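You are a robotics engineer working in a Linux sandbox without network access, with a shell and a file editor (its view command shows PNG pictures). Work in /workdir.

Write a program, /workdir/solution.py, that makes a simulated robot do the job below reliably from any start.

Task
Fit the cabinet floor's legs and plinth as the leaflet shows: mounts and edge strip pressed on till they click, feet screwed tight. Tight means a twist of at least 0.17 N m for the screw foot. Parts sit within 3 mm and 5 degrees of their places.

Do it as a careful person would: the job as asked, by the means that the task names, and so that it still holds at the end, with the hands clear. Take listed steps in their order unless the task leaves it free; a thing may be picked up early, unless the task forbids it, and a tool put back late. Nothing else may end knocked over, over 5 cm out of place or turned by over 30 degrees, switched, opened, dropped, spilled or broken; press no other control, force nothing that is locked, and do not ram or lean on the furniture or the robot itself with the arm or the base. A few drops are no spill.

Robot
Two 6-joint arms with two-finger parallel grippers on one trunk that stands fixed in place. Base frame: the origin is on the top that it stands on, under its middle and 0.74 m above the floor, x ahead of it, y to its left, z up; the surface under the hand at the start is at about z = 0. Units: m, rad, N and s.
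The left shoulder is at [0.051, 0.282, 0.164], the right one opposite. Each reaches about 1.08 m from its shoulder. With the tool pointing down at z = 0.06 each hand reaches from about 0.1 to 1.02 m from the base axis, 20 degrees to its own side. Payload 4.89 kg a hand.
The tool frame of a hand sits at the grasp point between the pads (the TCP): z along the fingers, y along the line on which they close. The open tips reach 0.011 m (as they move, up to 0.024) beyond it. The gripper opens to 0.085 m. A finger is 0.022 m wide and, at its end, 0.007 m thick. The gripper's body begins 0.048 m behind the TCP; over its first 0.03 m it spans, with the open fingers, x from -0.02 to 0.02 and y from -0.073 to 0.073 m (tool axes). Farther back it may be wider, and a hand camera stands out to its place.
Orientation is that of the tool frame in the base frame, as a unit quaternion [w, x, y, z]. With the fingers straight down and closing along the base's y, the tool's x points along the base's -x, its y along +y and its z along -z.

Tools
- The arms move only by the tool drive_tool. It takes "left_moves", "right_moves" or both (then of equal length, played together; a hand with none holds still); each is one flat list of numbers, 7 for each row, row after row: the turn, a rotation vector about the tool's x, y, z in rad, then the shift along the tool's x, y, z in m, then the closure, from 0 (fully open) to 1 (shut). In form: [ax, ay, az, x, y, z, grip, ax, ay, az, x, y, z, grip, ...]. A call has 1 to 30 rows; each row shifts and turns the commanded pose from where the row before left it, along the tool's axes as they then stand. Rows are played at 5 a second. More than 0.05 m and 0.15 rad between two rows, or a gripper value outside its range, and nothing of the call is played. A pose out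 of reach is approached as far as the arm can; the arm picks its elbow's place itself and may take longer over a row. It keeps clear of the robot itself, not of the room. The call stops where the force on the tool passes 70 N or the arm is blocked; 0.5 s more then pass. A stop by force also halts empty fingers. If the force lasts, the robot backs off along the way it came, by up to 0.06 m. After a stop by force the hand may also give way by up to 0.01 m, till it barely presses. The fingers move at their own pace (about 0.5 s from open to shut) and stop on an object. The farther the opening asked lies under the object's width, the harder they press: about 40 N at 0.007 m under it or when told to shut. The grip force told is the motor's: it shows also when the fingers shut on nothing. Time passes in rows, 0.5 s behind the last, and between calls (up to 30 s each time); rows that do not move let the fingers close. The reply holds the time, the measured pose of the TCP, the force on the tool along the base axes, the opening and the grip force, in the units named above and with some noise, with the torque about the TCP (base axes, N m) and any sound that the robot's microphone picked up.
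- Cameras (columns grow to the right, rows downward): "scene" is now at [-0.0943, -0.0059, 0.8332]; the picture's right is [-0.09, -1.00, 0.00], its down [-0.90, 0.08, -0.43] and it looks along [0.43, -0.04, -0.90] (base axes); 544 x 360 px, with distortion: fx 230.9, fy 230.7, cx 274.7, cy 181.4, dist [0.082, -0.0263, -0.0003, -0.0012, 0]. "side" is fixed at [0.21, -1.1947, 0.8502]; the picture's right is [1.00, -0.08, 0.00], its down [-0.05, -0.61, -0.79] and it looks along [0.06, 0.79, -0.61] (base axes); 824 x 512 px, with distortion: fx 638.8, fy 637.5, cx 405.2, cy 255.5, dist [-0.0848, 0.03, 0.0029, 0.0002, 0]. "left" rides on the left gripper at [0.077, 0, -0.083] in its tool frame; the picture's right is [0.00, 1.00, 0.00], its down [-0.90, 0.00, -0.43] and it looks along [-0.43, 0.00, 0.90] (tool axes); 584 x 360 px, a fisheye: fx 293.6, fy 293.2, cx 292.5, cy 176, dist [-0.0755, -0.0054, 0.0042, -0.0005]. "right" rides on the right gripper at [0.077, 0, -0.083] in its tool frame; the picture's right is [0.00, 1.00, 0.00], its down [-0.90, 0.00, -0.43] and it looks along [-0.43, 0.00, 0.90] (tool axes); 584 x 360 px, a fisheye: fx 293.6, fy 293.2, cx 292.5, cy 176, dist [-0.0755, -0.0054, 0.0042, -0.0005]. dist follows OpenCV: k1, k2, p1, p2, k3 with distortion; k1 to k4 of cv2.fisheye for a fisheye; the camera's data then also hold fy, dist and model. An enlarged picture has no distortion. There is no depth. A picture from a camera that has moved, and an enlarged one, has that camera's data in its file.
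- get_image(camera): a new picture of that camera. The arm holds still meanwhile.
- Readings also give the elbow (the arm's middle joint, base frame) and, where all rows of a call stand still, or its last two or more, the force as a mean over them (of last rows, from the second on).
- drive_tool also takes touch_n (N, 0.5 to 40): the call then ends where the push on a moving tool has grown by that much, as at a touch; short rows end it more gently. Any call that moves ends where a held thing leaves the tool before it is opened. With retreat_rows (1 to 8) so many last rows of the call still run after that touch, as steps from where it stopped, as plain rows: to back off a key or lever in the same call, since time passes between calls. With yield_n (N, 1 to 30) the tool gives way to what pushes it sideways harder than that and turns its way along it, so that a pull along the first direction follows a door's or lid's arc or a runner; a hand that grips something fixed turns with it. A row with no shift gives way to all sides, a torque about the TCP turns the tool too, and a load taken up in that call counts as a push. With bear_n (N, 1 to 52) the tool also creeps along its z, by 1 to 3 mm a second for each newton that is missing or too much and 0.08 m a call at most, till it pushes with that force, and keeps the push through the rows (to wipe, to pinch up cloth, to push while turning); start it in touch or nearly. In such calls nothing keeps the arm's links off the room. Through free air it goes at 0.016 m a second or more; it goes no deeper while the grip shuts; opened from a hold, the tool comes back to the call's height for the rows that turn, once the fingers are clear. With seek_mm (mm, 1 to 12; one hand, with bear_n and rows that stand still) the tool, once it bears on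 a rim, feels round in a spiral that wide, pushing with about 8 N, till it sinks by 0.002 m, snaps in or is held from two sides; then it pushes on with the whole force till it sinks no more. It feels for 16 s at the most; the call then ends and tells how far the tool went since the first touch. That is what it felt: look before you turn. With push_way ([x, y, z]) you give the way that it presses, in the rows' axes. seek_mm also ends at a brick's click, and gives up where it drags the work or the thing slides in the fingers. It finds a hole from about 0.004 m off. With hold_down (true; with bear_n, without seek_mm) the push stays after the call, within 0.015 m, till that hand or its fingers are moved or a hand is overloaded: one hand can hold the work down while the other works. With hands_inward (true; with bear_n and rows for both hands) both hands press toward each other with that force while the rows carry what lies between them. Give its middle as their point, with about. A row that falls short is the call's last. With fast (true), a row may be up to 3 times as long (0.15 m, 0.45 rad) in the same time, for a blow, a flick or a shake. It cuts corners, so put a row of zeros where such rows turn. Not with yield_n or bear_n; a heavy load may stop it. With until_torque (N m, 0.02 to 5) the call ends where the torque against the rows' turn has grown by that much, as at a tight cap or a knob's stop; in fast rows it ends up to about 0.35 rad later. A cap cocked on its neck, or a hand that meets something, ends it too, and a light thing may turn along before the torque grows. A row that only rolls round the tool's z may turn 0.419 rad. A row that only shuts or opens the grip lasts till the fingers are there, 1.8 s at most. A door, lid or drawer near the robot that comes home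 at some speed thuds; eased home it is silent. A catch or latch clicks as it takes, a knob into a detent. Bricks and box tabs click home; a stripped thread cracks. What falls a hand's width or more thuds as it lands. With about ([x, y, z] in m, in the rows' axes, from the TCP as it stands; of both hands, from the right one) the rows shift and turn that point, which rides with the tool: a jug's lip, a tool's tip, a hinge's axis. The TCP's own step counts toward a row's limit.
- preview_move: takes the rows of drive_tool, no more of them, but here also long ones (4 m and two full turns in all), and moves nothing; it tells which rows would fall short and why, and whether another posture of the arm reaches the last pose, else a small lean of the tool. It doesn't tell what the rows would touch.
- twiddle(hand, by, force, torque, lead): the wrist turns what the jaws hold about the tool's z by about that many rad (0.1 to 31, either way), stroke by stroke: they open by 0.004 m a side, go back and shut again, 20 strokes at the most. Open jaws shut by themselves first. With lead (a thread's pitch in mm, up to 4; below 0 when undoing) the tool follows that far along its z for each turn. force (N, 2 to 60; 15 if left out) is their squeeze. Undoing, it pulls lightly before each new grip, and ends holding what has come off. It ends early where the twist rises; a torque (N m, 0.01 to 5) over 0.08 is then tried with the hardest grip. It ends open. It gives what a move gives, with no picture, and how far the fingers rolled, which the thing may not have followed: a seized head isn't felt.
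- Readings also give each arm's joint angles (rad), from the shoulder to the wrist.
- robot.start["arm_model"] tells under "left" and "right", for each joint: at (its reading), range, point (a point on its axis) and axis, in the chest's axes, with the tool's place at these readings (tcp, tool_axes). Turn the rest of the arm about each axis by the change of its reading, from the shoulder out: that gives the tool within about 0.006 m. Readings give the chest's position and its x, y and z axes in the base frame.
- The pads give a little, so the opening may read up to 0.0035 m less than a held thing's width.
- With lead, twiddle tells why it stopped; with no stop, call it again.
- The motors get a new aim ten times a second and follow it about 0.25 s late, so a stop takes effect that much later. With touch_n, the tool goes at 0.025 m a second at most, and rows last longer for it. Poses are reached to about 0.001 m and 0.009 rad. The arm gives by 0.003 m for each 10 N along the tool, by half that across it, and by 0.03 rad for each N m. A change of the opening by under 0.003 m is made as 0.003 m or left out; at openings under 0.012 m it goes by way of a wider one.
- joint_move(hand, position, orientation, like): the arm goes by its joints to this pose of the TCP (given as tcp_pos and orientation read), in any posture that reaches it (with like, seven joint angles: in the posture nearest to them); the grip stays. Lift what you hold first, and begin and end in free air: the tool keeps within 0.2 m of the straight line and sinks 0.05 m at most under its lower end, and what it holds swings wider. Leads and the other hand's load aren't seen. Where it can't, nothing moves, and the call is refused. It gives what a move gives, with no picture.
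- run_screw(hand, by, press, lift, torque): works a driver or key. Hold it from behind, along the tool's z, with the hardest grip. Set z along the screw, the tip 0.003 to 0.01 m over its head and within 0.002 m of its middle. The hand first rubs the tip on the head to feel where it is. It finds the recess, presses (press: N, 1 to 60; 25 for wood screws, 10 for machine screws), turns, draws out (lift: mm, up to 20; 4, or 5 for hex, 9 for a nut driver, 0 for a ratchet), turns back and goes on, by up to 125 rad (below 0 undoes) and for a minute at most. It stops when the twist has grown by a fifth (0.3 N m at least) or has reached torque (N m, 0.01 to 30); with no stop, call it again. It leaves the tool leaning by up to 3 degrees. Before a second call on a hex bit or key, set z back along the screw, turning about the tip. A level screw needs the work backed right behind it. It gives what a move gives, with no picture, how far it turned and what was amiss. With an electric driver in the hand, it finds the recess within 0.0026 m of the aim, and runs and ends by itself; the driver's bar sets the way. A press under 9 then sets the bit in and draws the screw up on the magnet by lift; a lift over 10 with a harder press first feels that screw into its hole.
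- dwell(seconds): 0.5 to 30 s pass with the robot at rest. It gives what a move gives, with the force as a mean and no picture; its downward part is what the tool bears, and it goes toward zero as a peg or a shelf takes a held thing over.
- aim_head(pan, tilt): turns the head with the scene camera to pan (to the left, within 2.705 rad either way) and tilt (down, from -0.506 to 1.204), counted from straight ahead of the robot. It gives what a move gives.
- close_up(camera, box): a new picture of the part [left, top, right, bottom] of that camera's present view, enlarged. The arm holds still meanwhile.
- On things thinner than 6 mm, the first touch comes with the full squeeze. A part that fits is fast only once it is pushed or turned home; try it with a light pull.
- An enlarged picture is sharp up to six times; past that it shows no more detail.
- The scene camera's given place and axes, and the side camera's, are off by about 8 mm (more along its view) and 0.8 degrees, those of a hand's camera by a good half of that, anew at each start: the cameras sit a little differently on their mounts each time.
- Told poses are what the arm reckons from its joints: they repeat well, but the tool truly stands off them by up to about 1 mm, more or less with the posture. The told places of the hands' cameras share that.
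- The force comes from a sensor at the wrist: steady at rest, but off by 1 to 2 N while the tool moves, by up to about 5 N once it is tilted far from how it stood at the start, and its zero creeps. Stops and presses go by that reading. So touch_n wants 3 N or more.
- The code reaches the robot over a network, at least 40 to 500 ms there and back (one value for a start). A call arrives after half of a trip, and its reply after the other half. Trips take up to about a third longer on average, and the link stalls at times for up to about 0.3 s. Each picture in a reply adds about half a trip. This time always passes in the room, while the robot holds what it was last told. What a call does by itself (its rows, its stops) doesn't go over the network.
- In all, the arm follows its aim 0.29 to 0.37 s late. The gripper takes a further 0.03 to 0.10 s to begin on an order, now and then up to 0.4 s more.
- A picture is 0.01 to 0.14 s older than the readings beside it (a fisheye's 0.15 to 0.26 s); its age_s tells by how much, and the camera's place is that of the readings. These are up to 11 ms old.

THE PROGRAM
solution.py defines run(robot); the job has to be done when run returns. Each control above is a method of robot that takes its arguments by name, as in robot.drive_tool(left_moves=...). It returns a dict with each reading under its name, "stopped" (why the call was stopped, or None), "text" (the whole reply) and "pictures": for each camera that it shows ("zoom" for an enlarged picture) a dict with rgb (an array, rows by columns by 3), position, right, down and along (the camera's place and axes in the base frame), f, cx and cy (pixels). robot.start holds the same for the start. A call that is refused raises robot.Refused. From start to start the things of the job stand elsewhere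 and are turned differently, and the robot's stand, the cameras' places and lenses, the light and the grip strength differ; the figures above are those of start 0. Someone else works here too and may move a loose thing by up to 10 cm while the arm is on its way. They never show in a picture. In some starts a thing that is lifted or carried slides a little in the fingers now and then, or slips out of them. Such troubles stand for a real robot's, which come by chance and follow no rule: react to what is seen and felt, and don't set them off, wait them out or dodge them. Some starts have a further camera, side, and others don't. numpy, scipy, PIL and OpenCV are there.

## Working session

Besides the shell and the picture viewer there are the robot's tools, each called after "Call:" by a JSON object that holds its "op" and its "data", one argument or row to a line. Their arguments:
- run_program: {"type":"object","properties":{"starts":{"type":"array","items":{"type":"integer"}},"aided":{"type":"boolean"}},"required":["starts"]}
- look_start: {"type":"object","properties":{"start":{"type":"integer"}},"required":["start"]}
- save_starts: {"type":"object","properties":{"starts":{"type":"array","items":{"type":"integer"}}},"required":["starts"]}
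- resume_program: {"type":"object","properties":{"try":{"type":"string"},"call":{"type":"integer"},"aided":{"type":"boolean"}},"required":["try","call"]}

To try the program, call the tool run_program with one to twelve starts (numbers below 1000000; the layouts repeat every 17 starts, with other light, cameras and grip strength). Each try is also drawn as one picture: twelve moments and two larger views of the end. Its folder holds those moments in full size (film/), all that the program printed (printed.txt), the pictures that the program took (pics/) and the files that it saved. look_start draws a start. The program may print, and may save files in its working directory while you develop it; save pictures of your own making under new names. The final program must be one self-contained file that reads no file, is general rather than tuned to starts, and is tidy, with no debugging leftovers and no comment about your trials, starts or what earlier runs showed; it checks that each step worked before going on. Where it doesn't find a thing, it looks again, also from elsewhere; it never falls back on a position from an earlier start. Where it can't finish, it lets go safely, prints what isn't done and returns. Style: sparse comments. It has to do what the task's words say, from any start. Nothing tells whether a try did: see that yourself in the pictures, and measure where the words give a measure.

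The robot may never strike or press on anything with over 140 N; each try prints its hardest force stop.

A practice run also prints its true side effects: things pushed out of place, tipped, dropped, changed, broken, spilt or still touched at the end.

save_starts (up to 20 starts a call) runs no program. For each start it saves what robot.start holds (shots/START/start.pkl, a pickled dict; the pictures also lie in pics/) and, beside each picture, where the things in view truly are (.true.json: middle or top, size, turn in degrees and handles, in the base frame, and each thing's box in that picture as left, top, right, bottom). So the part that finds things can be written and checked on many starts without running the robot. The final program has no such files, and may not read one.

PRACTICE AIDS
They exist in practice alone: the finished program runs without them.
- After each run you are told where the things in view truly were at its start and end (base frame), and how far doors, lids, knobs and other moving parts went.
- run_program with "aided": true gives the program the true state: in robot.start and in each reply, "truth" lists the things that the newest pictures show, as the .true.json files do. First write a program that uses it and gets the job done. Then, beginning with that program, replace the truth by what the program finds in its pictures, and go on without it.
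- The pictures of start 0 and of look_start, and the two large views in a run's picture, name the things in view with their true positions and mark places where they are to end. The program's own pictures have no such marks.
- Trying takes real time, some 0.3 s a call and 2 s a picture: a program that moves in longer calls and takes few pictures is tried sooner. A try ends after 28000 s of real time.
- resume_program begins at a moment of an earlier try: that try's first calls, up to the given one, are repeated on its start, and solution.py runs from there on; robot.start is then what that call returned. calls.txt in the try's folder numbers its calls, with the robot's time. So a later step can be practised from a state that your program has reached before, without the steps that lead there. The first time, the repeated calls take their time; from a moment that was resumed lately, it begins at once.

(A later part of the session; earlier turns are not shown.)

```bash
cd /workdir && cat src/i_survey.py src/j_plan.py; cat tools/build.py; cat exp/dbg.py
```

```text
# ---------------------------------------------------------------- getting to know the bench

LOOSE = np.array([0.02, 0.02, 0.06, 0.006, 0.006, 0.0015])
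SURE = 0.72


class Bench(Rig):
    def of(self, kind):
        return [t for t in self.things if t.kind is kind]

    def overview(self, hand, x, y, height=0.48):
        along = unit(-Z + 0.8 * (0.38 - x) * X * (x < 0.38))
        q = hand.solve(pose(frame(along, np.cross(along, -Y)), (x, hand.sign * y, height)) @ inv(CAMERA))[0]
        if hand.clearance(q, self.solids(hand), hand.balls())[0] > 0.02:
            try:
                self.travel(hand, q)
                self.note(hand.picture())
            except NoWay:
                pass

    def missing(self, kind):
        return kind.count - len(self.of(kind))

    def gather(self, kind, least=SURE, fallen=False):
        """Adds the things of a kind that the recent views show; returns the doubtful ones."""
        count = self.missing(kind)
        found = find(kind, self.views, self.top, self.things, count, fallen) if count else []
        for thing in found:
            thing.doubted = fallen and kind in LONG
        self.things += [t for t in found[:count] if t.score > least]
        return [t for t in found if t.score <= least]

    def blind_spot(self, near, tried):
        """The place on the bench that the recent views show worst, by preference near a given one."""
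        grid = level_grid((0.36, 0, 0.02), 0.04, (10, 20)).reshape(-1, 3)
        solids = self.blockers() + self.fixtures + POST + [s for hand in self.hands for s in hand.base()]
        grid = grid[(self.top.distance(grid) < -0.02) & (gaps(solids, grid) > -0.003)]
        seen = np.zeros(len(grid))
        for view in self.views:
            far = np.linalg.norm(grid - view.T[:3, 3], axis=1)
            clear = view.shows("open", view.project(grid)) * ~hidden(grid + 0.01 * Z, view.T[:3, 3], solids)
            seen += clear * above((view.T[2, 3] - 0.02) / far, 0.6, 0.1) * np.minimum(0.4 / far, 1) ** 2
        want = np.maximum(1.2 - seen, 0.02) * np.exp(-np.linalg.norm(grid - near, axis=1) / 0.25)
        close = np.exp(-np.linalg.norm(grid[:, None] - np.vstack([grid, *tried]), axis=2) ** 2 / 0.08 ** 2)
        return grid[(close[:, :len(grid)] @ want / (1 + 5 * close[:, len(grid):].sum(1))).argmax()]

    def search(self, kind, near=(0.3, 0, 0), looks=12):
        """Looks about until all things of a kind are known."""
        tried = []
        for _ in range(looks):
            doubtful = self.gather(kind, SURE, True)
            if not self.missing(kind):
                return True
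            places = [t.centre() for t in doubtful if t.score > 0.45
                      and sum(np.linalg.norm(t.centre() - p) < 0.04 for p in tried) < 2]
            tried.append(places[0] if places else self.blind_spot(near, tried))
            close = [v for v in self.views if np.linalg.norm(v.T[:3, 3] - tried[-1]) < 0.35]
            self.look(tried[-1], (0.2 if places else 0.3) + kind.radius, unlike=close)
        self.gather(kind, SURE - 0.1, True)
        return not self.missing(kind)

    def survey(self):
        # Until the tall things are known, the hands stay high and the shoulders do not swing outward.
        self.fixtures = [box(2, 2, (0, 0.07)), box((0.42, 1), 0.6, (0, 0.28))]
        limits = [hand.low[0] for hand in self.hands]
        for hand in self.hands:
            hand.low[0] = min(hand.q[0] - 0.05, -0.3)
            hand.move(moved(hand.T, Z * max(0.38 - hand.T[2, 3], 0.02)), 0.045, 0)
        for least, *places in ((0.8, (0.43, 0.33), (0.25, 0.1)), (0.8, (0.55, 0.12), (0.36, 0.22, 0.6)),
                               (0.62, (0.3, -0.05), (0.55, 0.4))):
            for hand in sorted(self.hands, key=lambda h: -h.sign * h.T[1, 3]):
                for place in places:
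                    self.overview(hand, *place)
            self.top = find_bench(self.views)
            for kind in PANEL, BOARD, LEAFLET:
                self.gather(kind, least if kind is LEAFLET else 0.62)
            if len(self.things) == 3:
                break
        if not self.of(PANEL):
            raise Setback("the panel was not found")
        self.panel = self.of(PANEL)[0]
        self.face_front()
        self.fixtures = [s.at(t.T) for kind, solids in ((BOARD, STAND), (LEAFLET, PROP)) for t in self.of(kind) for s in solids]
        self.fixtures.append(box(2, 2, (0, 0.07)))
        for hand, limit in zip(self.hands, limits):
            hand.low[0] = limit
        for hand in sorted(self.hands, key=lambda h: h.sign * h.T[1, 3]):
            self.circle_panel(hand)
            self.overview(hand, 0.6, 0.45, 0.45)
            self.overview(hand, 0.28, 0.64, 0.45)
        self.fixtures.pop()
        self.calibrate()
        self.things += find_blocks(self.views, self.top, self.things)
        for kind, least in (MOUNT, SURE), (STRIP, SURE), (CLIP, SURE), (FOOT, SURE), (CARTON, 0.5):
            self.gather(kind, least)
        for kind in BOARD, STRIP, MOUNT, CLIP, FOOT:
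            self.search(kind, looks=4)
        self.homes = {t.kind: t.T for t in self.things}

    def face_front(self):
        """Turns the panel's frame so that the printed arrow points along its -y."""
        arrow = level_grid((0, -0.032, 0), 0.004, (3, 4)).reshape(-1, 3)
        blue = [sum((v.shows("blue", uv) * v.shows("open", uv)).sum()
                    for v in self.views for uv in [v.project(apply(self.panel.T, arrow * side))]) for side in (1, -1)]
        if blue[1] > blue[0]:
            self.panel.T = self.panel.T @ spin(math.pi)

    def circle_panel(self, hand):
        """Pictures of the panel with the wrist rolled and leaning, which show how the camera sits."""
        centre = self.panel.T[:3, 3]
        places = [centre + (x, y, z) for z in (0.19, 0.24, 0.3) for x, y in ((0, 0), (0.05, 0), (0.05, -0.06 * hand.sign))]
        postures = np.repeat(hand.solve([pose(frame(-Z, Y), p) for p in places])[:, None], 15, 1)
        postures[..., 5] = np.linspace(-2.1, 2.1, 15)
        free = hand.clearance(postures.reshape(-1, 6), self.solids(hand), hand.balls()).reshape(-1, 15).min(1) > 0.015
        if free.any():
            postures = postures[free][0][::1 if hand.q[5] < 0 else -1]
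            self.travel(hand, postures[0], postures[3::3])
            self.note(hand.picture())
            for _ in range(2):
                hand.roll((postures[0] - postures[7])[5] * hand.sign, rest=2)
                self.note(hand.picture())
        leaning = LOOK_TURNS[LOOK_TURNS[:, 2, 2] > -0.8]
        for _ in range(1 if free.any() else 3):
            self.look(centre + 0.06 * Z, 0.22, [hand], self.views[-2:], turns=leaning)

    def calibrate(self):
        eyes = [hand.eye for hand in self.hands]
        for reach in 0.014, 0.004:
            fit([self.panel], self.views, self.blockers([self.panel]), LOOSE, reach, eyes=eyes)
            for view in self.views:
                view.mask()
        self.top = find_bench(self.views)
        for board in self.of(BOARD):
            fit([board], facing_views(board, self.views), self.blockers([board]), LOOSE)


# ---------------------------------------------------------------- choosing grasps

class Grasps:
    """Tool poses in a thing's frame, all of one width, that keep the hand off the rest of the thing."""

    def __init__(self, kind, width, specs, axes=np.eye(3), seats=True):
        poses, costs = [], []
        for point, across, lean, depth, cost in specs:
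            closing = heading(math.radians(across))
            closing, approach = axes @ closing, axes @ rot(closing * math.radians(lean)) @ -Z
            for flip in 1, -1:
                poses.append(pose(frame(approach, flip * closing), point - approach * (tip_reach(width) - depth)))
                costs.append(cost)
        T, keep = np.array(poses), True
        for back, spare in (0, 0.003), (0.012, 0.006), (0.024, 0.006), (0.04, 0.006):
            balls = hand_balls(width + spare)
            pts = (balls[:, :3] - back * Z) @ T[:, :3, :3].transpose(0, 2, 1) + T[:, None, :3, 3]
            keep &= gaps(kind.solids, pts, balls[:, 3], 0.002).min(1) > 0
        self.width, self.T, self.cost, self.seats = width, T[keep], np.array(costs)[keep], seats


def corner_drop(lean, depth=0.009):
    """How far a leaning fingertip's corner lies beyond the point that is gripped."""
    return depth * abs(math.cos(math.radians(lean))) + 0.011 * abs(math.sin(math.radians(lean)))


def grasp_table():
    """Grasps by kind; those that cannot seat a part only serve to get it out of a tight place."""
    around, skew = range(0, 360, 10), lambda a: abs(math.sin(math.radians(a)))
    along = [(x, lean) for x in np.arange(-0.12, 0.13, 0.03) for lean in (0, 20, -20, 35, -35, 50, -50)]
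    aside = [(x, 12 * abs(x)) for x in (-0.12, -0.09, -0.062, 0.062, 0.09, 0.12)]
    on_tube = (0.022, 0.009, 0), (0.034, 0.009, 0.1), (0.043, 0.009, 0.3), (0.02, 0.005, 0.4), (0.034, 0.005, 0.5)
    return {
        MOUNT: [Grasps(MOUNT, 0.034, [((0, 0, 0.0055 + corner_drop(lean)), a, lean, 0.009, 0.3 * skew(a))
                                      for a in around for lean in (0, 15, 28, 38, 46, 54, 62)]),
                Grasps(MOUNT, 0.034, [((0, 0, z), a, lean, depth, cost + 0.5 * skew(a)) for a in around
                                      for lean in range(65, 150, 10) for z, depth, cost in on_tube], seats=False),
                Grasps(MOUNT, 0.058, [((0, y, z), a, lean, 0.005, 1) for a in (0, 180) for lean in range(35, 160, 10)
                                      for y in (-0.008, 0, 0.008) for z in (-0.002, 0.006)], seats=False),
                Grasps(MOUNT, 0.061, [((x, 0, 0.0195), 90, lean, 0.007, 1.5) for x in (-0.0145, 0.0145)
                                      for lean in range(0, 360, 10)], tipped(90), False),
                Grasps(MOUNT, 0.01, [((x, 0, -0.0065), a, lean, depth, 2 - 100 * depth) for x in (-0.016, 0.016)
                                     for a in around for lean in (150, 160, 170, 180) for depth in (0.0015, 0.003)],
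                       seats=False)],
        CLIP: [Grasps(CLIP, 0.044, [((0, 0, min(0.004 + corner_drop(lean), 0.016)), a, lean, 0.009, 0.2 * skew(a))
                                    for a in around for lean in (0, 15, 30, 40, 50)]),
               Grasps(CLIP, 0.044, [((0, 0, 0.011), a, lean, 0.005, 0.5 + skew(a)) for a in around
                                    for lean in range(60, 181, 10)], seats=False),
               Grasps(CLIP, 0.022, [((0, 0, 0.011), 90, lean, -0.008, 0.6) for lean in range(60, 301, 10)],
                      tipped(90), False),
               Grasps(CLIP, 0.0715, [((0, -0.0138, 0.016), a, lean, 0.007, 0.8) for a in (90, 270)
                                     for lean in range(0, 181, 15)], seats=False),
               Grasps(CLIP, 0.024, [((0, y, 0.018), a, lean, 0.007, 1) for a in (0, 180) for y in (-0.038, -0.052)
                                    for lean in range(0, 181, 15)], seats=False)],
        FOOT: [Grasps(FOOT, 0.0516, [((0, 0, 0.05), a, lean, 0.013, 0.6 * (lean > 0)) for a in around
                                     for lean in (0, 15, 28, 36, 43, 50, 57, 64)]),
               Grasps(FOOT, 0.034, [((0, 0, 0.039 - corner_drop(lean)), a, lean, 0.009, 0.5) for a in around
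                                    for lean in (*range(60, 130, 9), 131, 134, 137, 160, 180)], seats=False),
               Grasps(FOOT, 0.012, [(0.022 * heading(math.radians(a - 90)) + 0.05 * Z, 90, a, 0.003, 2) for a in around],
                      tipped(90), False)],
        BOARD: [Grasps(BOARD, 0.012, [((x, 0, 0.064), 90, lean, 0.012, 12 * abs(x)) for x, lean in along]),
                Grasps(BOARD, 0.078, [((x, 0, 0.039), 90, lean, 0.003, cost) for x, cost in aside for lean in (0, 180)],
                       tipped(90), False)],
        STRIP: [Grasps(STRIP, 0.0188, [((x, 0, 0.0035 + corner_drop(lean, 0.006)), 90, lean, 0.006, 12 * abs(x))
                                      for x, lean in along]),
                Grasps(STRIP, 0.0188, [((x, 0, 0.0075), 90, 180, 0.004, cost) for x, cost in aside], seats=False),
                Grasps(STRIP, 0.015, [((x, 0, 0.0075), 90, lean, 0.0055, cost) for x, cost in aside for lean in (0, 180)],
                       tipped(90), False)],
    }


class Move:
    """One carry: a hand takes a thing in a grasp and brings it to a target pose, where a sequel may take over."""

    def __init__(self, cost, hand, thing, grasp, width, opening, target):
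        self.cost, self.hand, self.thing, self.grasp = cost, hand, thing, grasp
        self.width, self.opening, self.target = width, min(opening, FULL_GAP), target
        self.final, self.sequel = True, None


def awkwardness(T):
    """Grows as the tool leans and as its camera sinks to the bench."""
    lean = np.arccos(np.clip(-T[..., 2, 2], -1, 1))
    barred = np.where(lean > np.where(T[..., 2, 3] > 0.19, 1.65, 1.15), np.inf, 0)
    return lean ** 2 + 1.2 * np.maximum(0.45 - T[..., 2, :3] @ unit(CAMERA[:3, 3]), 0) + barred


STAND_OFF, LIFT = 0.07, 0.08


class Planner(Bench):
    def __init__(self, robot):
        super().__init__(robot)
        self.grasps = grasp_table()

    def tightness(self, hand, T, rise, solids, opening):
        """A cost for each tool pose, from the room along the ways in and up; infinite where there is none."""
        balls, first = hand_balls(opening), hand.solve(T)
        least = np.where(np.isnan(first[:, 0]), -1, 0.012)
        for back, up in (0, 0), (0.02, 0), (0, 0.025), (0.045, 0), (0, rise / 2), (STAND_OFF, 0), (0, rise):
            live = np.flatnonzero(least > 0.0015)
            P = T[live].copy()
            P[:, :3, 3] += up * Z - back * P[:, :3, 2]
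            q = hand.solve(P)
            free = hand.clearance(q, solids, balls, 0.012)
            least[live] = np.minimum(least[live], np.where(np.abs(q - first[live]).max(1) < 1, free, -1))
        return np.where(least > 0.0015, 0.003 / np.maximum(least, 0.0015), np.inf)

    def holds(self, hand, thing, family, poses, costs, rise, spare=0.008):
        """Adds to each grasp's cost that of holding the thing so at each pose; only the cheapest are checked."""
        T = np.array(poses)[:, None] @ family.T
        cost = costs + awkwardness(T)
        for failure in hand.failures:
            alike = (T[..., :3, :3] * failure[:3, :3]).sum((-1, -2)) > 2.8
            cost += 1.5 * (alike & (np.linalg.norm(T[..., :3, 3] - failure[:3, 3], axis=-1) < 0.02))
        live = np.isfinite(cost)
        q = hand.solve(T[live])
        effort = 0.03 * np.abs(q - hand.q).sum(1) + 0.1 * (3 - hand.sign * q[:, 5]) * (thing.kind is FOOT and rise > LIFT)
        cost[live] += np.nan_to_num(effort, nan=np.inf)
        cost[cost.argsort(1).argsort(1) >= max(900 // len(T), 5)] = np.inf
        live = np.isfinite(cost)
        cost[live] += self.tightness(hand, T[live], rise, self.solids(hand, [thing]), family.width + spare)
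        return cost

    def families(self, thing, seating):
        return [(hand, family) for hand in self.hands for family in self.grasps[thing.kind] if family.seats or not seating]

    def moves(self, thing, targets, rise, seating):
        """For each target pose, the best way to carry the thing there in one grasp, or None."""
        best, spares = [None] * len(targets), (0.014, 0.007)
        for hand, family in self.families(thing, seating):
            picks = np.vstack([self.holds(hand, thing, family, [thing.T], family.cost + 0.006 / s, LIFT, s) for s in spares])
            costs = self.holds(hand, thing, family, targets, picks.min(0), rise)
            for n, (k, cost) in enumerate(zip(costs.argmin(1), costs.min(1))):
                if cost < (best[n].cost if best[n] else np.inf):
                    opening = family.width + spares[picks[:, k].argmin()]
                    best[n] = Move(cost, hand, thing, family.T[k], family.width, opening, targets[n])
        return best

    def free_poses(self, thing, rests):
        """Poses in which a thing would lie clear of all else on the bench, at the roomiest places."""
        grid, size = level_grid((0.42, 0, 0.012), 0.02, (12, 34)).reshape(-1, 3), thing.kind.radius
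        solids = self.blockers([thing]) + self.fixtures + [s for hand in self.hands for s in hand.base()]
        room = np.minimum(gaps(solids, grid, most=0.12), -self.top.distance(grid) - 0.03)
        worth, poses = np.where(room > min(size, 0.05) + 0.015, room + 0.1 - 0.05 * np.abs(grid[:, 1]), -1), []
        while len(poses) < 72 * len(rests) and worth.max() > 0:
            spot = grid[worth.argmax()]
            worth[np.linalg.norm(grid - spot, axis=1) < 0.12] = -1
            for T in (moved(spin(k * math.pi / 6) @ rest, spot * (1, 1, 0)) for rest in rests for k in range(12)):
                pts = thing.kind.balls(T)[:, :3]
                if size < 0.05 or min(gaps(solids, pts).min(), -self.top.distance(pts).max() - 0.01) > 0.02:
                    poses.append(T)
        return poses

    def detour(self, thing, targets, rise, coming=()):
        """A move that sets the thing down elsewhere, from where it is easier to carry to a target past coming things."""
        for rests in thing.kind.stable, [thing.kind.resting(thing.T[:3, :3])]:
            poses = self.free_poses(thing, rests)
            moves = [m for m in self.moves(thing, poses, LIFT, False) if m] if poses else []
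            if moves:
                break
        else:
            return None
        onward, present = np.array([20 - 5 * m.target[2, 2] for m in moves]), self.things
        self.things = [*present, *coming]
        for hand, family in self.families(thing, True) if targets else []:
            costs = self.holds(hand, thing, family, targets, family.cost + 0.4, rise).min(0)
            costs = self.holds(hand, thing, family, [m.target for m in moves], costs, LIFT, 0.014)
            onward = np.minimum(onward, costs.min(1))
        self.things = present
        for move, rest in zip(moves, onward):
            move.cost, move.final = move.cost + rest, False
        return min(moves, key=lambda m: m.cost)

    def relay(self, thing, targets, rise):
        """A move that lifts a long thing which has fallen over, for the other hand to take it by its top."""
        kind, seating, options = thing.kind, self.grasps[thing.kind][0], []
        places = [(x, y, z) for x in (0.3, 0.42) for y in (-0.25, 0, 0.25) for z in (0.22, 0.32)]
        poses = [moved(spin(k * math.pi / 2) @ kind.resting(tipped(roll)), place)
                 for place in places for k in range(4) for roll in (-90, -45, 45, 90)]
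        exposure = np.array([2 * T[2, 3] - np.linalg.norm((T - self.panel.T)[:2, 3]) for T in poses])
        for hand, family in self.families(thing, False):
            picks = self.holds(hand, thing, family, [thing.T], family.cost, LIFT, 0.012)[0]
            if not family.seats and np.isfinite(picks).any():
                ends = self.holds(hand.other, thing, seating, targets, seating.cost, rise)
                gives = self.holds(hand, thing, family, poses, picks, 0) + exposure[:, None]
                costs = gives[:, :, None] + self.holds(hand.other, thing, seating, poses, ends.min(0), 0)[:, None]
                costs[:, np.abs(family.T[:, None, 0, 3] - seating.T[:, 0, 3]) < 0.055] = np.inf
                options += [(costs[n, g, k], hand, family, poses[n], family.T[g], seating.T[k], ends[:, k].argmin())
                            for n, g, k in np.argwhere(np.isfinite(costs))]
        for cost, hand, family, T, give, take, end in sorted(options, key=lambda o: o[0])[:300]:
            own, other = (h.solve([T @ grasp @ shift(z=-back) for back in (0, STAND_OFF / 2, STAND_OFF)])
                          for h, grasp in ((hand, give), (hand.other, take)))
            room = hand.other.clearance(other, hand.body(own[0]) + hand.body(own[2]), hand_balls(0.04))
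            if room.min() > 0.005 and room[2] > 0.025:
                move = Move(cost, hand, thing, give, family.width, family.width + 0.012, T)
                move.sequel = Move(0, hand.other, thing, take, seating.width, seating.width + 0.02, targets[end])
                return move
        return None

    def plan(self, things, targets, rise):
        """The next move toward bringing one of the things to one of the targets."""
        if things[0].kind in LONG and things[0].T[2, 2] < 0.7:
            return self.relay(things[0], targets, rise)
        moves = [m for thing in things for m in self.moves(thing, targets, rise, True) if m]
        for thing in things:
            if min([m.cost for m in moves if m.final] + [m.cost - 3 for m in moves if not m.final], default=9) > 3.5:
                moves += filter(None, [self.detour(thing, targets, rise)])
        return min(moves, key=lambda m: m.cost, default=None)
import glob,sys
def source(extra=(), upto='zz'):
    files=[f for f in sorted(glob.glob('/workdir/src/*.py')) if f.split('/')[-1][0]<=upto]
    return ''.join(open(f).read() for f in files+list(extra))
def load(upto='zz', extra=()):
    ns={}
    for f in [f for f in sorted(glob.glob('/workdir/src/*.py')) if f.split('/')[-1][0]<=upto]+list(extra):
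        exec(compile(open(f).read(),f,'exec'),ns)
    return ns
if __name__=='__main__':
    upto=sys.argv[1] if len(sys.argv)>1 else 'zz'
    open('/workdir/solution.py','w').write(source(sys.argv[2:],upto))


# ================================================================ development only
import time, traceback, pickle
LOG = open('log.txt', 'w')
def log(*a): print('%5.0f' % Spy.now, '#%d' % Spy.calls, *a, file=LOG, flush=True)
mm = lambda v: '(' + ','.join('%.1f' % (1000 * x) for x in np.atleast_1d(v)) + ')'
dg = lambda a: '%.1f' % math.degrees(a)
NAMES = {'panel': 'cabinet', 'mount': 'leg mount', 'clip': 'plinth clip', 'foot': 'screw foot', 'board': 'plinth board', 'strip': 'plinth edge'}
REC = open('replies.pkl', 'wb')
def bare(r): return {**r, 'pictures': {k: {a: b for a, b in p.items() if a != 'rgb'} for k, p in (r.get('pictures') or {}).items()}}
class Spy:
    now, calls, truth, last = 0.0, 0, [], ''
    def __init__(s, r): s.r, s.start, s.Refused = r, r.start, r.Refused
    def __getattr__(s, name):
        def call(**kw):
            out = getattr(s.r, name)(**kw); Spy.calls += 1; Spy.now = out.get('time', Spy.now)
            if name == 'get_image': Spy.truth = (Spy.truth if Spy.last == name else []) + (out.get('truth') or [])
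            Spy.last = name; pickle.dump((name, kw, bare(out)), REC); REC.flush()
            if name == 'get_image' and out.get('heard'): log('     HEARD', out['heard'])
            if name == 'drive_tool':
                side = 'left' if 'left_moves' in kw else 'right'; opt = {k: v for k, v in kw.items() if 'moves' not in k and k != 'push_way'}
                if out.get('heard') or opt or out['stopped']:
                    log('    ', side[0], opt, len(kw[side + '_moves']) // 7, 'p', mm(out[side + '_tcp_pos']), 'F', out[side + '_force'], 'T', out[side + '_torque'], 'gap', out[side + '_finger_gap'], 'q5', out[side + '_joint angles'][6], 'HEARD ' + str(out['heard']) if out.get('heard') else '', (out['stopped'] or '')[:110])
            return out
        return call
def err(t):
    c = [u for u in Spy.truth if u['name'].startswith(NAMES.get(t.kind.name, '?'))]
    if not c: return 'at ' + mm(t.centre())
    u = min(c, key=lambda u: np.linalg.norm(u['centre'] - t.centre()))
    T = flat_pose(0, 0, 0, math.radians(u['yaw'])) @ pose(tipped(u.get('tilt', 0)))
    yaw = wrap(yaw_of(t.T) - math.radians(u['yaw']), math.pi) if t.kind.period else 0
    return 'err %s yaw %s tilt %s/%s' % (mm(t.centre() - u['centre']), dg(yaw), dg(angle_between(t.T[:3, 2], Z)), u.get('tilt', 0))
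def spy(cls, name, show):
    old = getattr(cls, name)
    def new(s, *a, **k):
        t = time.process_time()
        try: out = old(s, *a, **k)
        except Setback as e: log(name, 'SETBACK', e); raise
        text = show(s, out, *a, **k)
        if text: log(name, text, '[%.1fs]' % (time.process_time() - t) if time.process_time() - t > 2 else '')
        return out
    setattr(cls, name, new)
ln = lambda T: round(math.degrees(angle_between(T[:3, 2], -Z)))
spy(Job, 'survey', lambda s, o: ' '.join('%s%d%s' % (t.kind.name[:2], 100 * t.score, mm(t.centre()).replace('.0', '')) for t in s.things))
spy(Job, 'next_move', lambda s, m, *a: 'NONE' if not m else '%s %s %s cost %.1f w%d lean %d,%d %s to %s' % (m.hand.side, m.thing.kind.name, mm(m.thing.centre()), m.cost, 1000 * m.width, ln(m.thing.T @ m.grasp), ln(m.target @ m.grasp), 'FINAL' if m.final else 'detour', mm(m.target[:3, 3])))
spy(Job, 'inspect', lambda s, o, t, v: err(t))
spy(Job, 'take', lambda s, o, m: '%s gap %.1f' % (o, 1000 * m.hand.gap))
spy(Job, 'check_hold', lambda s, o, h, v: '%.2f %s hold %s' % (o, err(h.load), mm(inv(h.hold)[:3, 3])))
spy(Job, 'follow_panel', lambda s, o, v: '%s %s at %s %s' % (o, err(s.panel), mm(s.panel.T[:3, 3]), dg(yaw_of(s.panel.T))))
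spy(Job, 'track_plinth', lambda s, o, v: '%.2f %s off %s lean %s' % (o, err(s.slots[-2].part), mm(s.slots[-2].place[:3, 3] - PLINTH), dg(-math.asin(s.slots[-2].place[1, 2]))))
spy(Job, 'relatch', lambda s, o, slot: '%s loose %d' % (mm(slot.part.centre()), s.unsnapped()))
spy(Job, 'low_side', lambda s, o, a: '' if o is None and not a else '%s %s' % (o, np.round(s.up, 3)))
spy(Job, 'level_panel', lambda s, o: '')
spy(Job, 'press_strip', lambda s, o: 'loose %d' % s.unsnapped())
spy(Job, 'lower', lambda s, o, *a: mm(o))
spy(Job, 'search', lambda s, o, k, *a, **kw: '' if o and not a else '%s %s' % (k.name, o))
spy(Job, 'look', lambda s, o, p, *a, **k: '%s %s' % (mm(p), bool(o)))
spy(Job, 'watch', lambda s, o, h: 'none' if len(o) < 2 else 'from %s in tool' % mm(inv(h.T)[:3, :3] @ ((o[1].T @ CAMERA)[:3, 3] - h.load.centre())))
spy(Job, 'stroke', lambda s, o, h, slot, a: '%s turned %.1f' % (o, slot.turned))
for _n in 'click_in', 'slide_on', 'drop_in', 'cap': spy(Job, _n, lambda s, o, h, slot: '%s h %s' % (o, mm(s.height(h, slot))))
def checkpoint(s):
    sol = lambda o: (o.T, o.half, o.corner, o.grow)
    pickle.dump(dict(things=[(t.kind.name.upper(), t.T, t.score) for t in s.things], top=sol(s.top), fixtures=[sol(f) for f in s.fixtures],
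        slots=[(s.things.index(k.part) if k.part else None, k.place, k.done, k.turned) for k in s.slots], start=FIRST,
        hands=[(h.eye.T, h.eye.tone, h.opening, None) for h in s.hands], state=bare(s.state), calls=Spy.calls), open('ck_%d.pkl' % Spy.calls, 'wb'))
def restore(s, ck):
    s.things = [Thing(globals()[k], T, sc) for k, T, sc in ck['things']]; s.homes = {t.kind: t.T for t in s.things}; s.panel = s.of(PANEL)[0]
    s.top, s.fixtures = Solid(*ck['top']), [Solid(*f) for f in ck['fixtures']]; s.state.update(ck['state']); Spy.calls = ck['calls']
    for k, (i, k.place, k.done, k.turned) in ((k, v) for k, v in zip(s.slots, ck['slots'])): k.part = None if i is None else s.things[i]
    if 'home' in ck: s.state.update(snaps=ck['home'], pops=0)
    for h, v in zip(s.hands, ck['hands']): h.eye.T, h.eye.tone, h.opening, _ = v; h.eye.casts = [h.eye.tone] * 7
spy(Job, 'fill', lambda s, o, slot: '======== %s %s loose %d' % (slot.kind.name, o, s.unsnapped()))
def truth_line(): 
    seen = {}
    for t in Spy.truth:
        if any(k in t['name'] for k in ('clip', 'board', 'panel', 'mount', 'strip')): seen[(t['name'].split()[1][:2], *[round(1000 * v) for v in t['centre']])] = t['tilt']
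    return ' '.join('%s(%d,%d,%d t%d)' % (*k, v) for k, v in seen.items())
spy(Job, 'check', lambda s, o, slot: checkpoint(s) or '')
spy(Job, 'true_up', lambda s, o: '%s %s' % (s.upright, truth_line()))
spy(Job, 'straighten', lambda s, o, h: 'F %s h %s' % (np.round(s.panel.T[:3, :3].T @ (h.reading('force') - h.tare[0]), 1), mm((inv(s.panel.T) @ h.T @ h.hold)[:3, 3] - PLINTH)))
spy(Job, 'review', lambda s, o, t, v: '%s %s %s z %s' % (t.kind.name, o, err(t), np.round(t.T[:3, 2], 1)))
spy(Job, 'track', lambda s, o, v: '')
spy(Job, 'screw', lambda s, o, v: '')
spy(Job, 'finish', lambda s, o: 'loose %d' % s.unsnapped())
spy(Job, 'recover', lambda s, o: '')
spy(Job, 'seat', lambda s, o, *a: '')
_run = run
def run(robot):
    global FIRST
    robot = Spy(robot); FIRST = robot.start
    if robot.start.get('time', 0) > 1:
        ck = pickle.load(open(open('/workdir/exp/resume.txt').read().strip(), 'rb')); FIRST = robot.start = ck['start']
        Job.survey = lambda s: restore(s, ck); _c = Job.check; c0 = ck['calls']
        Job.check = lambda s, slot: Spy.calls > c0 and _c(s, slot)
    pickle.dump(bare(robot.start), REC)
    try: _run(robot)
    except Exception: log(traceback.format_exc()); print(traceback.format_exc()[-600:])
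    log('cpu', time.process_time())
```

```bash
cd /workdir && cat src/a_geom.py src/b_solid.py src/c_arm.py src/d_kit.py
```

```text
import math
import re

import cv2
import numpy as np
from scipy.spatial.transform import Rotation

X, Y, Z = np.eye(3)


# ---------------------------------------------------------------- geometry

def unit(v):
    v = np.asarray(v, float)
    return v / np.maximum(np.linalg.norm(v, axis=-1, keepdims=True), 1e-12)


def rot(v):
    return cv2.Rodrigues(np.asarray(v, float).reshape(3, 1))[0]


def rotvec(R):
    return Rotation.from_matrix(R).as_rotvec()


def pose(R=None, p=(0, 0, 0)):
    T = np.eye(4)
    if R is not None:
        T[:3, :3] = R
    T[:3, 3] = p
    return T


def inv(T):
    return pose(T[:3, :3].T, -T[:3, :3].T @ T[:3, 3])


def apply(T, pts):
    return np.asarray(pts, float) @ T[:3, :3].T + T[:3, 3]


def shift(x=0.0, y=0.0, z=0.0):
    return pose(None, (x, y, z))


def spin(angle):
    return pose(rot(Z * angle))


def moved(T, by):
    return pose(T[:3, :3], T[:3, 3] + by)


def flat_pose(x, y, z, yaw):
    return pose(rot(Z * yaw), (x, y, z))


def heading(angle):
    return np.array([math.cos(angle), math.sin(angle), 0.0])


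def yaw_of(T):
    return math.atan2(T[1, 0], T[0, 0])


def wrap(angle, period=2 * math.pi):
    return (angle + period / 2) % period - period / 2


def angle_between(a, b):
    return math.acos(float(np.clip(unit(a) @ unit(b), -1, 1)))


def frame(z, y):
    z = unit(z)
    y = unit(y - z * (y @ z))
    return np.column_stack([np.cross(y, z), y, z])


def apart(A, B):
    return np.linalg.norm(A[:3, 3] - B[:3, 3]), np.linalg.norm(rotvec(A[:3, :3].T @ B[:3, :3]))


def line(A, B, step=0.04, turn=0.13):
    dist, ang = apart(A, B)
    n = max(1, math.ceil(dist / step), math.ceil(ang / turn))
    w = rotvec(A[:3, :3].T @ B[:3, :3])
    return [pose(A[:3, :3] @ rot(w * k / n), A[:3, 3] + (B[:3, 3] - A[:3, 3]) * k / n) for k in range(1, n + 1)]


def ring(radius, z, n=24, centre=(0, 0)):
    a = np.arange(n) * 2 * math.pi / n
    return np.column_stack([centre[0] + radius * np.cos(a), centre[1] + radius * np.sin(a), np.full(n, z)])


# ---------------------------------------------------------------- solids

class Solid:
    """A box with rounded upright edges; a cylinder and a capsule are special cases."""

    def __init__(self, T, half, corner=0.0, grow=0.0, bevel=(0.0, 0.0)):
        self.T, self.half, self.corner, self.grow, self.bevel = T, np.array(half, float), corner, grow, bevel
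        self.reach = np.abs(T[:3, :3]) @ self.half + grow

    def at(self, T, grow=0.0):
        return Solid(T @ self.T, self.half, self.corner, self.grow + grow, self.bevel)

    def distance(self, pts):
        d = np.abs((pts - self.T[:3, 3]) @ self.T[:3, :3]) - self.half
        x, y, z = d[..., 0] + self.corner, d[..., 1] + self.corner, d[..., 2]
        r = np.hypot(np.maximum(x, 0), np.maximum(y, 0)) + np.minimum(np.maximum(x, y), 0) - self.corner
        return np.hypot(np.maximum(r, 0), np.maximum(z, 0)) + np.minimum(np.maximum(r, z), 0) - self.grow

    def corners(self, n=32):
        a = (np.arange(n if self.corner else 4) + 0.5) * 2 * math.pi / (n if self.corner else 4)
        way = np.column_stack([np.cos(a), np.sin(a)])
        core, h = np.sign(way) * (self.half[:2] - self.corner), self.half[2]
        levels = []
        for sign, bevel in zip((-1, 1), self.bevel):
            levels += [(self.corner - bevel, sign * h)] + [(self.corner, sign * (h - bevel))] * (bevel > 0)
        return apply(self.T, np.vstack([np.column_stack([core + r * way, np.full(len(a), z)]) for r, z in levels]))

    def edges(self, spacing):
        """Points along all edges, each with the two faces' normals, the outward way and the edge's way."""
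        v = self.corners().reshape(-1, 32 if self.corner else 4, 3)
        ahead = np.roll(v, -1, 1)
        sides, cap = unit(np.cross((ahead - v)[:-1], v[1:] - v[:-1])), self.T[:3, 2] + 0 * v[:1]
        faces = np.vstack([-cap, sides, cap])
        a, b, one, other = (np.vstack(pair).reshape(-1, 3) for pair in (
            (v, v[:-1]), (ahead, v[1:]), (faces[:-1], sides), (faces[1:], np.roll(sides, 1, 1))))
        counts = np.ceil(np.linalg.norm(b - a, axis=1) / spacing).astype(int)
        share = np.concatenate([(np.arange(n) + 0.5) / n for n in counts])
        out = np.repeat(np.stack([a, one, other, one + other, b - a], 1), counts, 0)
        out[:, 0] += share[:, None] * out[:, 4]
        return out


def box(x, y, z, corner=0.0, bevel=(0.0, 0.0)):
    span = np.array([np.array([-s, s]) if np.isscalar(s) else s for s in (x, y, z)], float)
    return Solid(pose(None, span.mean(1)), np.abs(span[:, 1] - span[:, 0]) / 2, corner, bevel=bevel)


def cylinder(r, z, x=0.0, y=0.0, bevel=(0.0, 0.0)):
    return box((x - r, x + r), (y - r, y + r), z, r, bevel)


def capsule(a, b, r):
    along = np.subtract(b, a)
    R = frame(along, np.eye(3)[np.argmin(np.abs(along))])
    return Solid(pose(R, np.add(a, b) / 2), (0, 0, np.linalg.norm(along) / 2), grow=r)


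def gaps(solids, pts, radii=0.0, most=0.05):
    """Distance of each ball from the nearest solid, capped at most."""
    shape = pts.shape[:-1]
    radii = np.broadcast_to(radii, shape).ravel()
    pts = pts.reshape(-1, 3)
    out = np.full(len(pts), most)
    x, y, z = np.ascontiguousarray(pts.T)
    span, low, high = radii + most, pts.min(0), pts.max(0)
    widest = span.max()
    for s in solids:
        c, e = s.T[:3, 3], s.reach
        if (c - e - widest > high).any() or (c + e + widest < low).any():
            continue
        near = np.flatnonzero(np.abs(y - c[1]) < span + e[1])
        near = near[(np.abs(x[near] - c[0]) < span[near] + e[0]) & (np.abs(z[near] - c[2]) < span[near] + e[2])]
        if len(near):
            out[near] = np.minimum(out[near], s.distance(pts[near]) - radii[near])
    return out.reshape(shape)


# ---------------------------------------------------------------- the arms

UPPER_ARM, FOREARM, SIDE_STEP, WRIST_LINK, TOOL_LENGTH = 0.425, 0.392, 0.134, 0.1, 0.242
FULL_GAP = 0.0852
CAMERA = pose(frame([-0.4297, 0, 0.903], np.array([-0.903, 0, -0.4297])), (0.077, 0, -0.083))


def tip_reach(gap):
    return 0.011 + math.sqrt(0.0575 ** 2 - (gap / 2 - 0.0057) ** 2) - 0.044


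def hand_balls(gap):
    """Rows of x, y, z, radius and spare margin in the tool frame."""
    h, tip, swing = gap / 2, tip_reach(gap), 0.8 * (1 - gap / FULL_GAP)
    knuckle, heel = np.array([h + 0.0075, tip - 0.0445]), np.array([h + 0.0255, tip - 0.051])
    crank = np.array([0.0306, -0.0835]) + 0.0321 * heading(swing - 0.19)[:2]
    finger = [(x, h + 0.004, tip - z, 0.004, 0) for x in (-0.007, 0, 0.007) for z in np.arange(0.004, 0.036, 0.0075)]
    finger += [(x, h + y, tip - 0.001, 0.001, 0) for x in (-0.01, 0.01) for y in (0.001, 0.006)]
    finger += [(x, h + 0.008, tip - z, 0.005, 0) for x in (-0.004, 0.004) for z in (0.014, 0.024, 0.033)]
    finger += [(x, *knuckle, 0.008, 0.001) for x in (-0.0115, 0, 0.0115)]
    finger += [(x, *(knuckle + heel) / 2, 0.007, 0.001) for x in (-0.007, 0.007)]
    finger += [(x, *heel + t * (crank - heel), 0.008, 0.002) for x in (-0.007, 0.007) for t in (0, 0.33, 0.67, 1)]
    finger += [(x, *knuckle + t * ((0.0132, -0.0775) - knuckle), 0.007, 0.001) for x in (-0.0125, 0.0125)
               for t in (0.25, 0.5)]
    finger += [(0, 0.022, -0.073, 0.022, 0.002), (-0.038, 0.01, -0.087, 0.018, 0.005),
               (-0.038, 0.01, -0.103, 0.018, 0.005)]
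    body = [(0, 0, -0.07, 0.022, 0.002), (0, 0, -0.105, 0.04, 0.005), (0, 0, -0.14, 0.043, 0.005),
            (0.083, 0, -0.095, 0.022, 0.005), (0.052, 0, -0.108, 0.012, 0.005)]
    return np.vstack([finger, np.multiply(finger, (1, -1, 1, 1, 1)), body])


ROUGH_HAND = np.array([(0, 0, -0.14, 0.043), (0, 0, -0.1, 0.045), (0.083, 0, -0.095, 0.024), (-0.038, 0, -0.095, 0.026)]
                      + [(0, s * y, z, r) for s in (-1, 1)
                         for y, z, r in ((0.05, -0.08, 0.025), (0.045, -0.045, 0.03), (0.028, 0.0, 0.03))])


class Arm:
    """Kinematics in the elbow-up, wrist-out posture; q holds the six moving joints."""

    def __init__(self, side, start):
        model = start["arm_model"][side]
        self.sign = 1 if side == "left" else -1
        self.shoulder = np.add(start["chest position"], model["point"][0])
        self.low, self.high = np.delete(np.array(model["range"]), 2, 0).T + [[0.09], [-0.09]]
        self.low[2], self.low[4], self.high[4] = 0.3, 0.35, math.pi - 0.35

    def links(self, q):
        """The tool poses and, from the base outward, the links as (one end, other end, radius)."""
        q = np.atleast_2d(q)
        out = np.column_stack([np.cos(q[:, 0]), -self.sign * np.sin(q[:, 0]), np.zeros(len(q))])
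        inner = -self.sign * np.cross(Z, out)
        tipped = lambda a: np.sin(a)[:, None] * out + np.cos(a)[:, None] * Z
        pitch = q[:, 1] + q[:, 2] - q[:, 3]
        shoulder = self.shoulder + 0 * out
        elbow = shoulder + UPPER_ARM * tipped(q[:, 1])
        wrist = elbow + FOREARM * tipped(q[:, 1] + q[:, 2])
        link = tipped(pitch + math.pi / 2)
        hub = wrist + SIDE_STEP * inner + WRIST_LINK * link
        z = np.cos(q[:, 4:5]) * inner - np.sin(q[:, 4:5]) * tipped(pitch)
        x = self.sign * np.sin(q[:, 5:6]) * np.cross(z, link) - np.cos(q[:, 5:6]) * link
        T = np.tile(np.eye(4), (len(q), 1, 1))
        T[:, :3] = np.stack([x, np.cross(z, x), z, hub + TOOL_LENGTH * z], -1)
        upper, fore = 0.138 * inner, 0.007 * inner
        return T, [(shoulder + upper, shoulder + upper + 0.14 * (elbow - shoulder), 0.087),
                   (shoulder - 0.13 * Z, shoulder + 0.012 * Z, 0.072),
                   (shoulder + upper, elbow + upper, 0.052),
                   (elbow + fore, elbow + upper, 0.085),
                   (elbow + fore, wrist + fore, 0.045),
                   (wrist + fore, wrist + fore + 0.1 * (elbow - wrist), 0.068),
                   (wrist + 0.05 * inner, wrist + SIDE_STEP * inner, 0.045),
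                   (hub - 0.11 * link, hub + 0.005 * link, 0.043),
                   (hub - 0.026 * z, hub + 0.08 * z, 0.043)]

    def tool(self, q):
        return self.links(q)[0][0]

    def solve(self, T):
        """Joint angles for tool poses; NaN where they are out of reach."""
        T = np.reshape(T, (-1, 4, 4))
        x, z = T[:, :3, 0], T[:, :3, 2]
        hub = T[:, :3, 3] - TOOL_LENGTH * z - self.shoulder
        dot = lambda a, b: (a * b).sum(1)
        with np.errstate(invalid="ignore"):
            away = np.hypot(hub[:, 0], hub[:, 1])
            turn = wrap(np.arctan2(hub[:, 1], hub[:, 0]) + self.sign * np.arcsin(SIDE_STEP / away))
            out = np.column_stack([np.cos(turn), np.sin(turn), np.zeros(len(T))])
            swing = np.arccos(np.clip(dot(z, -self.sign * np.cross(Z, out)), -1, 1))
            pitch = np.arctan2(-dot(z, out), -z[:, 2])
            r, h = dot(hub, out) - WRIST_LINK * np.cos(pitch), hub[:, 2] + WRIST_LINK * np.sin(pitch)
            bend = np.arccos((r * r + h * h - UPPER_ARM ** 2 - FOREARM ** 2) / (2 * UPPER_ARM * FOREARM))
            lift = np.arctan2(r, h) - np.arctan2(FOREARM * np.sin(bend), UPPER_ARM + FOREARM * np.cos(bend))
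            link = np.cos(pitch)[:, None] * out - np.sin(pitch)[:, None] * Z
            roll = np.arctan2(self.sign * dot(x, np.cross(z, link)), -dot(x, link))
            q = np.column_stack([-self.sign * turn, lift, bend, lift + bend - pitch, swing, roll])
            q[~((q >= self.low) & (q <= self.high)).all(1) | (away < 0.16)] = np.nan
        return q

    def body(self, q, hand=True):
        T, links = self.links(q)
        solids = [capsule(a[0], b[0], r) for a, b, r in links]
        solids.append(cylinder(0.077, (0, 0.1), *self.shoulder[:2]))
        if hand:
            solids += [Solid(T[0] @ shift(*b[:3]), (0, 0, 0), grow=b[3]) for b in ROUGH_HAND]
        return solids

    def clearance(self, q, solids, balls, most=0.03):
        """Least free distance of arm and hand from the solids and from the arm itself, per posture."""
        q = np.reshape(q, (-1, 6))
        out = np.full(len(q), -1.0)
        ok = np.flatnonzero(~np.isnan(q).any(1))
        if not len(ok):
            return out
        T, links = self.links(q[ok])
        place = lambda b: b[:, :3] @ T[:, :3, :3].transpose(0, 2, 1) + T[:, None, :3, 3]
        beads = [a[:, None] + (b - a)[:, None] * np.linspace(first, 1, n)[:, None]
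                 for (a, b, _), first, n in zip(links, (0, 0, 0.3, 0, 0, 0, 0, 0, 0), (3, 0, 6, 3, 9, 2, 3, 4, 4))]
        sizes = [np.full(b.shape[1], link[2]) for b, link in zip(beads, links)]
        free = np.minimum(gaps(solids, place(balls), balls[:, 3] + balls[:, 4], most).min(1),
                          gaps(solids, np.hstack(beads[1:]), np.hstack(sizes[1:]) + 0.008, most).min(1))
        hub = T[:, :2, 3] - TOOL_LENGTH * T[:, :2, 2] - self.shoulder[:2]
        musts = [gaps(solids, beads[0], sizes[0], 0.01).min(1) - 0.003,
                 hub[:, 0] * np.cos(q[ok, 0]) - self.sign * hub[:, 1] * np.sin(q[ok, 0]) - 0.07]
        rough = balls[(balls[:, 3] > 0.0075) | (balls[:, 3] < 0.002)]
        pts, radii = np.hstack([place(rough)] + beads[5:]), np.hstack([rough[:, 3]] + sizes[5:])
        for k, (a, b, r) in enumerate(links[:6]):
            n = len(radii) if k < 3 else len(rough)
            rel, along = pts[:, :n] - a[:, None], (b - a)[:, None]
            rel -= np.clip(rel @ along.transpose(0, 2, 1) / (along * along).sum(-1, keepdims=True), 0, 1) * along
            musts.append((np.sqrt(np.einsum("ijk,ijk->ij", rel, rel)) - radii[:n]).min(1) - r - 0.006)
        out[ok] = np.minimum(free, np.where(np.min(musts, 0) > 0, most, np.min(musts, 0)))
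        return out

    def route(self, a, b, solids, balls, margin=0.02):
        """A list of postures from a to b whose straight joins are free, or None."""
        weight = np.array([1, 1, 0.8, 0.4, 0.4, 0.2])
        length = lambda p, q: np.linalg.norm((q - p) * weight, axis=-1)
        ends = np.minimum(self.clearance([a, b], solids, balls) - 0.003, margin)

        def free_part(p, q):
            way = p + (q - p) * np.linspace(0, 1, 2 + int(length(p, q) / 0.025))[1:, None]
            need = np.minimum(margin, np.minimum(ends[0] + 0.04 * length(a, way), ends[1] + 0.04 * length(b, way)))
            hit = np.flatnonzero(self.clearance(way, solids, balls) < need)
            return way[:hit[0] if len(hit) else None], not len(hit)

        if free_part(a, b)[1]:
            return [a, b]
        rng = np.random.default_rng(0)
        trees = [[(a, None)], [(b, None)]]

        def grow(tree, aim):
            node = min(tree, key=lambda n: length(n[0], aim))
            way, whole = free_part(node[0], aim)
            if whole or len(way) > 3:
                tree.append((way[-1 if whole else -2], node))
            return whole

        def branch(node):
            return [node[0]] + branch(node[1]) if node else []

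        for n in range(240):
            near = (a, b)[n % 2] + (b - a) * (0.5 - n % 2) * rng.uniform(0, 2) * (n > 5)
            aim = self.solve(moved(self.tool(near), Z * rng.uniform(0.05, 0.3)))[0]
            if n > 20 or np.isnan(aim[0]):
                aim = np.where(np.isnan(aim), near, aim) + rng.normal(size=6) * min(0.6, n / 100) / np.sqrt(weight)
            grow(trees[n % 2], np.clip(aim, self.low, self.high))
            if grow(trees[1 - n % 2], trees[n % 2][-1][0]):
                break
        else:
            return None
        path = branch(trees[0][-1])[::-1] + branch(trees[1][-1])[1:]
        for _ in range(25):
            i, j = sorted(rng.integers(0, len(path) - 1, 2))
            p, q = (path[k] + (path[k + 1] - path[k]) * t for k, t in ((i, rng.random() ** 2), (j, rng.random() ** 0.5)))
            if i < j and free_part(p, q)[1]:
                path = path[:i + 1] + [p, q] + path[j + 1:]
        return path

    def trace(self, path, step=0.047, turn=0.14):
        """Tool poses, one a row, along a list of postures."""
        fine = np.vstack([p + (q - p) * np.linspace(0, 1, 2 + int(np.abs(q - p).max() / 0.01))[1:, None]
                          for p, q in zip([path[0]] + path, path)])
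        T = self.links(fine)[0]
        moves = np.linalg.norm(np.diff(T[:, :3, 3], axis=0), axis=1) / step
        turns = np.arccos(np.clip(((T[1:, :3, :3] * T[:-1, :3, :3]).sum((1, 2)) - 1) / 2, -1, 1)) / turn
        used = np.r_[0, np.cumsum(np.max([moves, turns, np.abs(np.diff(fine, axis=0)).max(1) / 0.22], 0) + 1e-9)]
        marks = np.linspace(0, used[-1], 2 + int(used[-1]))[1:]
        return list(self.links(np.column_stack([np.interp(marks, used, c) for c in fine.T]))[0])


# ---------------------------------------------------------------- the kit and its surroundings

class Kind:
    """A shape with its colour, the turn after which it looks the same, and how many there are."""

    def __init__(self, name, colour, solids, period, count=1, sides=None):
        self.name, self.colour, self.solids, self.period, self.count = name, colour, solids, period, count
        self.sides = sides or colour
        self.corners = [s.corners() for s in solids]
        pts = np.vstack(self.corners)
        self.middle = (pts.min(0) + pts.max(0)) / 2
        self.radius = np.linalg.norm(pts - self.middle, axis=1).max()
        self.edges = np.vstack([s.edges(0.0015 if self.radius < 0.1 else 0.003) for s in solids])
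        self.rests = [self.resting(np.eye(3))]
        self.stable = list(self.rests)

    def resting(self, R, level=0.0):
        """The pose, centred over the origin, in which the thing touches a level surface."""
        T = pose(R, -R @ self.middle)
        return moved(T, Z * (level - apply(T, np.vstack(self.corners))[:, 2].min()))

    def balls(self, T):
        """Small balls over the thing's surface, for checking the way while it is carried."""
        pts = self.edges[:, 0]
        pts = pts[np.unique(np.floor(pts / 0.012 + 0.5), axis=0, return_index=True)[1]]
        return np.column_stack([apply(T, pts), np.tile((0.0015, 0.001), (len(pts), 1))])


class Thing:
    def __init__(self, kind, T, score=0.0):
        self.kind, self.T, self.views, self.score, self.backing = kind, T, [], score, 0.0
        self.doubted = False

    def centre(self):
        return apply(self.T, self.kind.middle)

    def bottom(self):
        return apply(self.T, np.vstack(self.kind.corners))[:, 2].min()

    def solids(self, grow=0.0):
        return [s.at(self.T, grow) for s in self.kind.solids]


def tipped(degrees, roll=0.0):
    return rot(X * math.radians(degrees)) @ rot(Z * math.radians(roll))


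SEATS = [(x, y) for y in (-0.052, 0.052) for x in (-0.105, 0.105)]
HOLES = [(x + side, y, 0.0056) for x, y in SEATS for side in (-0.016, 0.016)]
SOCKETS = [(x, y, r) for x, r in ((-0.0595, 0.0062), (-0.0275, 0.0062), (0.043, 0.0128)) for y in (-0.045, 0.045)]

PANEL = Kind("panel", "white", [box(0.15, 0.1, (-0.018, 0))], 2 * math.pi)
MOUNT = Kind("mount", "dark", [box(0.029, 0.021, (0, 0.0045), 0.008), cylinder(0.017, (0.0045, 0.05), bevel=(0, 0.001))]
             + [cylinder(0.005, (-0.011, 0), x, bevel=(0.0017, 0)) for x in (-0.016, 0.016)], math.pi, 4)
CLIP = Kind("clip", "red", [cylinder(0.022, (0, 0.022)), box(0.012, (-0.0486, -0.018), (0, 0.0035)),
                            box(0.012, (-0.0317, -0.028), (0, 0.03)), box(0.012, (-0.049, -0.0448), (0, 0.03))],
            2 * math.pi, 2)
FOOT = Kind("foot", "grey", [cylinder(0.0115, (0, 0.016), bevel=(0.002, 0)), cylinder(0.017, (0.016, 0.044)),
                             cylinder(0.0258, (0.044, 0.056))], 0, 4)
BOARD = Kind("board", "brown", [box(0.148, 0.006, (0, 0.078))], math.pi)
STRIP = Kind("strip", "grey", [box(0.1515, 0.00925, (0, 0.015))], math.pi, sides="pale")
BLOCK = Kind("block", "wood", [box(0.079, 0.079, (0, 0.024))], 2 * math.pi, 2)
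CARTON = Kind("carton", "grey", [box(0.055, 0.04, (0, 0.06))], math.pi)
LEAFLET = Kind("leaflet", "grey", [box(0.21, 0.002, (0, 0.297)).at(pose(tipped(-27), (0, -0.095, 0.001))),
                                   box(0.21, 0.0965, (0, 0.004))], 2 * math.pi)
RIM = Kind("rim", "brown", [box(0.15, (y, y), (-0.018, 0)) for y in (-0.1, 0.1)]
           + [box((x, x), 0.1, (-0.018, 0)) for x in (-0.15, 0.15)], math.pi)
LONG, PARTS = (BOARD, STRIP), (MOUNT, CLIP, FOOT, BOARD, STRIP)
STAND = [box(0.108, 0.021, (-0.008, 0.02))]
PROP = [box(0.21, (0.02, 0.1), (0, 0.22)), box(0.21, (-0.035, 0.1), (0, 0.11))]

# The ways in which each thing may lie, the usual ones first.
PANEL.rests = [PANEL.resting(np.eye(3), 0.003)]
BOARD.rests = [BOARD.resting(np.eye(3), 0.008)] + [BOARD.resting(tipped(roll)) for roll in (0, 90, 30, -30, 60, -60)]
STRIP.rests += [STRIP.resting(tipped(roll)) for roll in (90, 180)]
FOOT.rests += [FOOT.resting(tipped(72)), FOOT.resting(tipped(180))]
MOUNT.rests = [MOUNT.resting(tipped(95)), MOUNT.resting(tipped(0), 0.013), MOUNT.resting(tipped(32)),
               MOUNT.resting(tipped(105, 90)), MOUNT.resting(tipped(180)), MOUNT.resting(tipped(90), 0.011)]
CLIP.rests += [CLIP.resting(tipped(*turns)) for turns in ((189, 0), (90, 78.5), (90, -78.5), (93, 0))]
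CLIP.stable = [CLIP.rests[0], CLIP.rests[4]]
MOUNT.stable = [MOUNT.rests[0], MOUNT.rests[2]]
FOOT.stable = FOOT.rests + [FOOT.resting(tipped(72, roll)) for roll in range(30, 180, 30)]


def top_edges(kind, holes):
    """The rim of a slab's top and of the holes in it."""
    top, way = kind.corners[0][:, 2].max(), ring(1, 0, 16)
    return np.vstack([kind.edges[kind.edges[:, 0, 2] > top - 1e-6]] + [
        np.stack([r * way + (x, y, top), 0 * way - Z, 0 * way + Z, -way, np.cross(Z, way)], 1) for x, y, r in holes])


# These rims also show against the slab's own side: the panel's brown front and all sides of a block.
PANEL.edges, BLOCK.edges = top_edges(PANEL, HOLES), top_edges(BLOCK, SOCKETS)
PANEL.edges[PANEL.edges[:, 0, 1] < -0.0999, 1] = -Z
BLOCK.edges[:, 1:3] = Z, -Z
```

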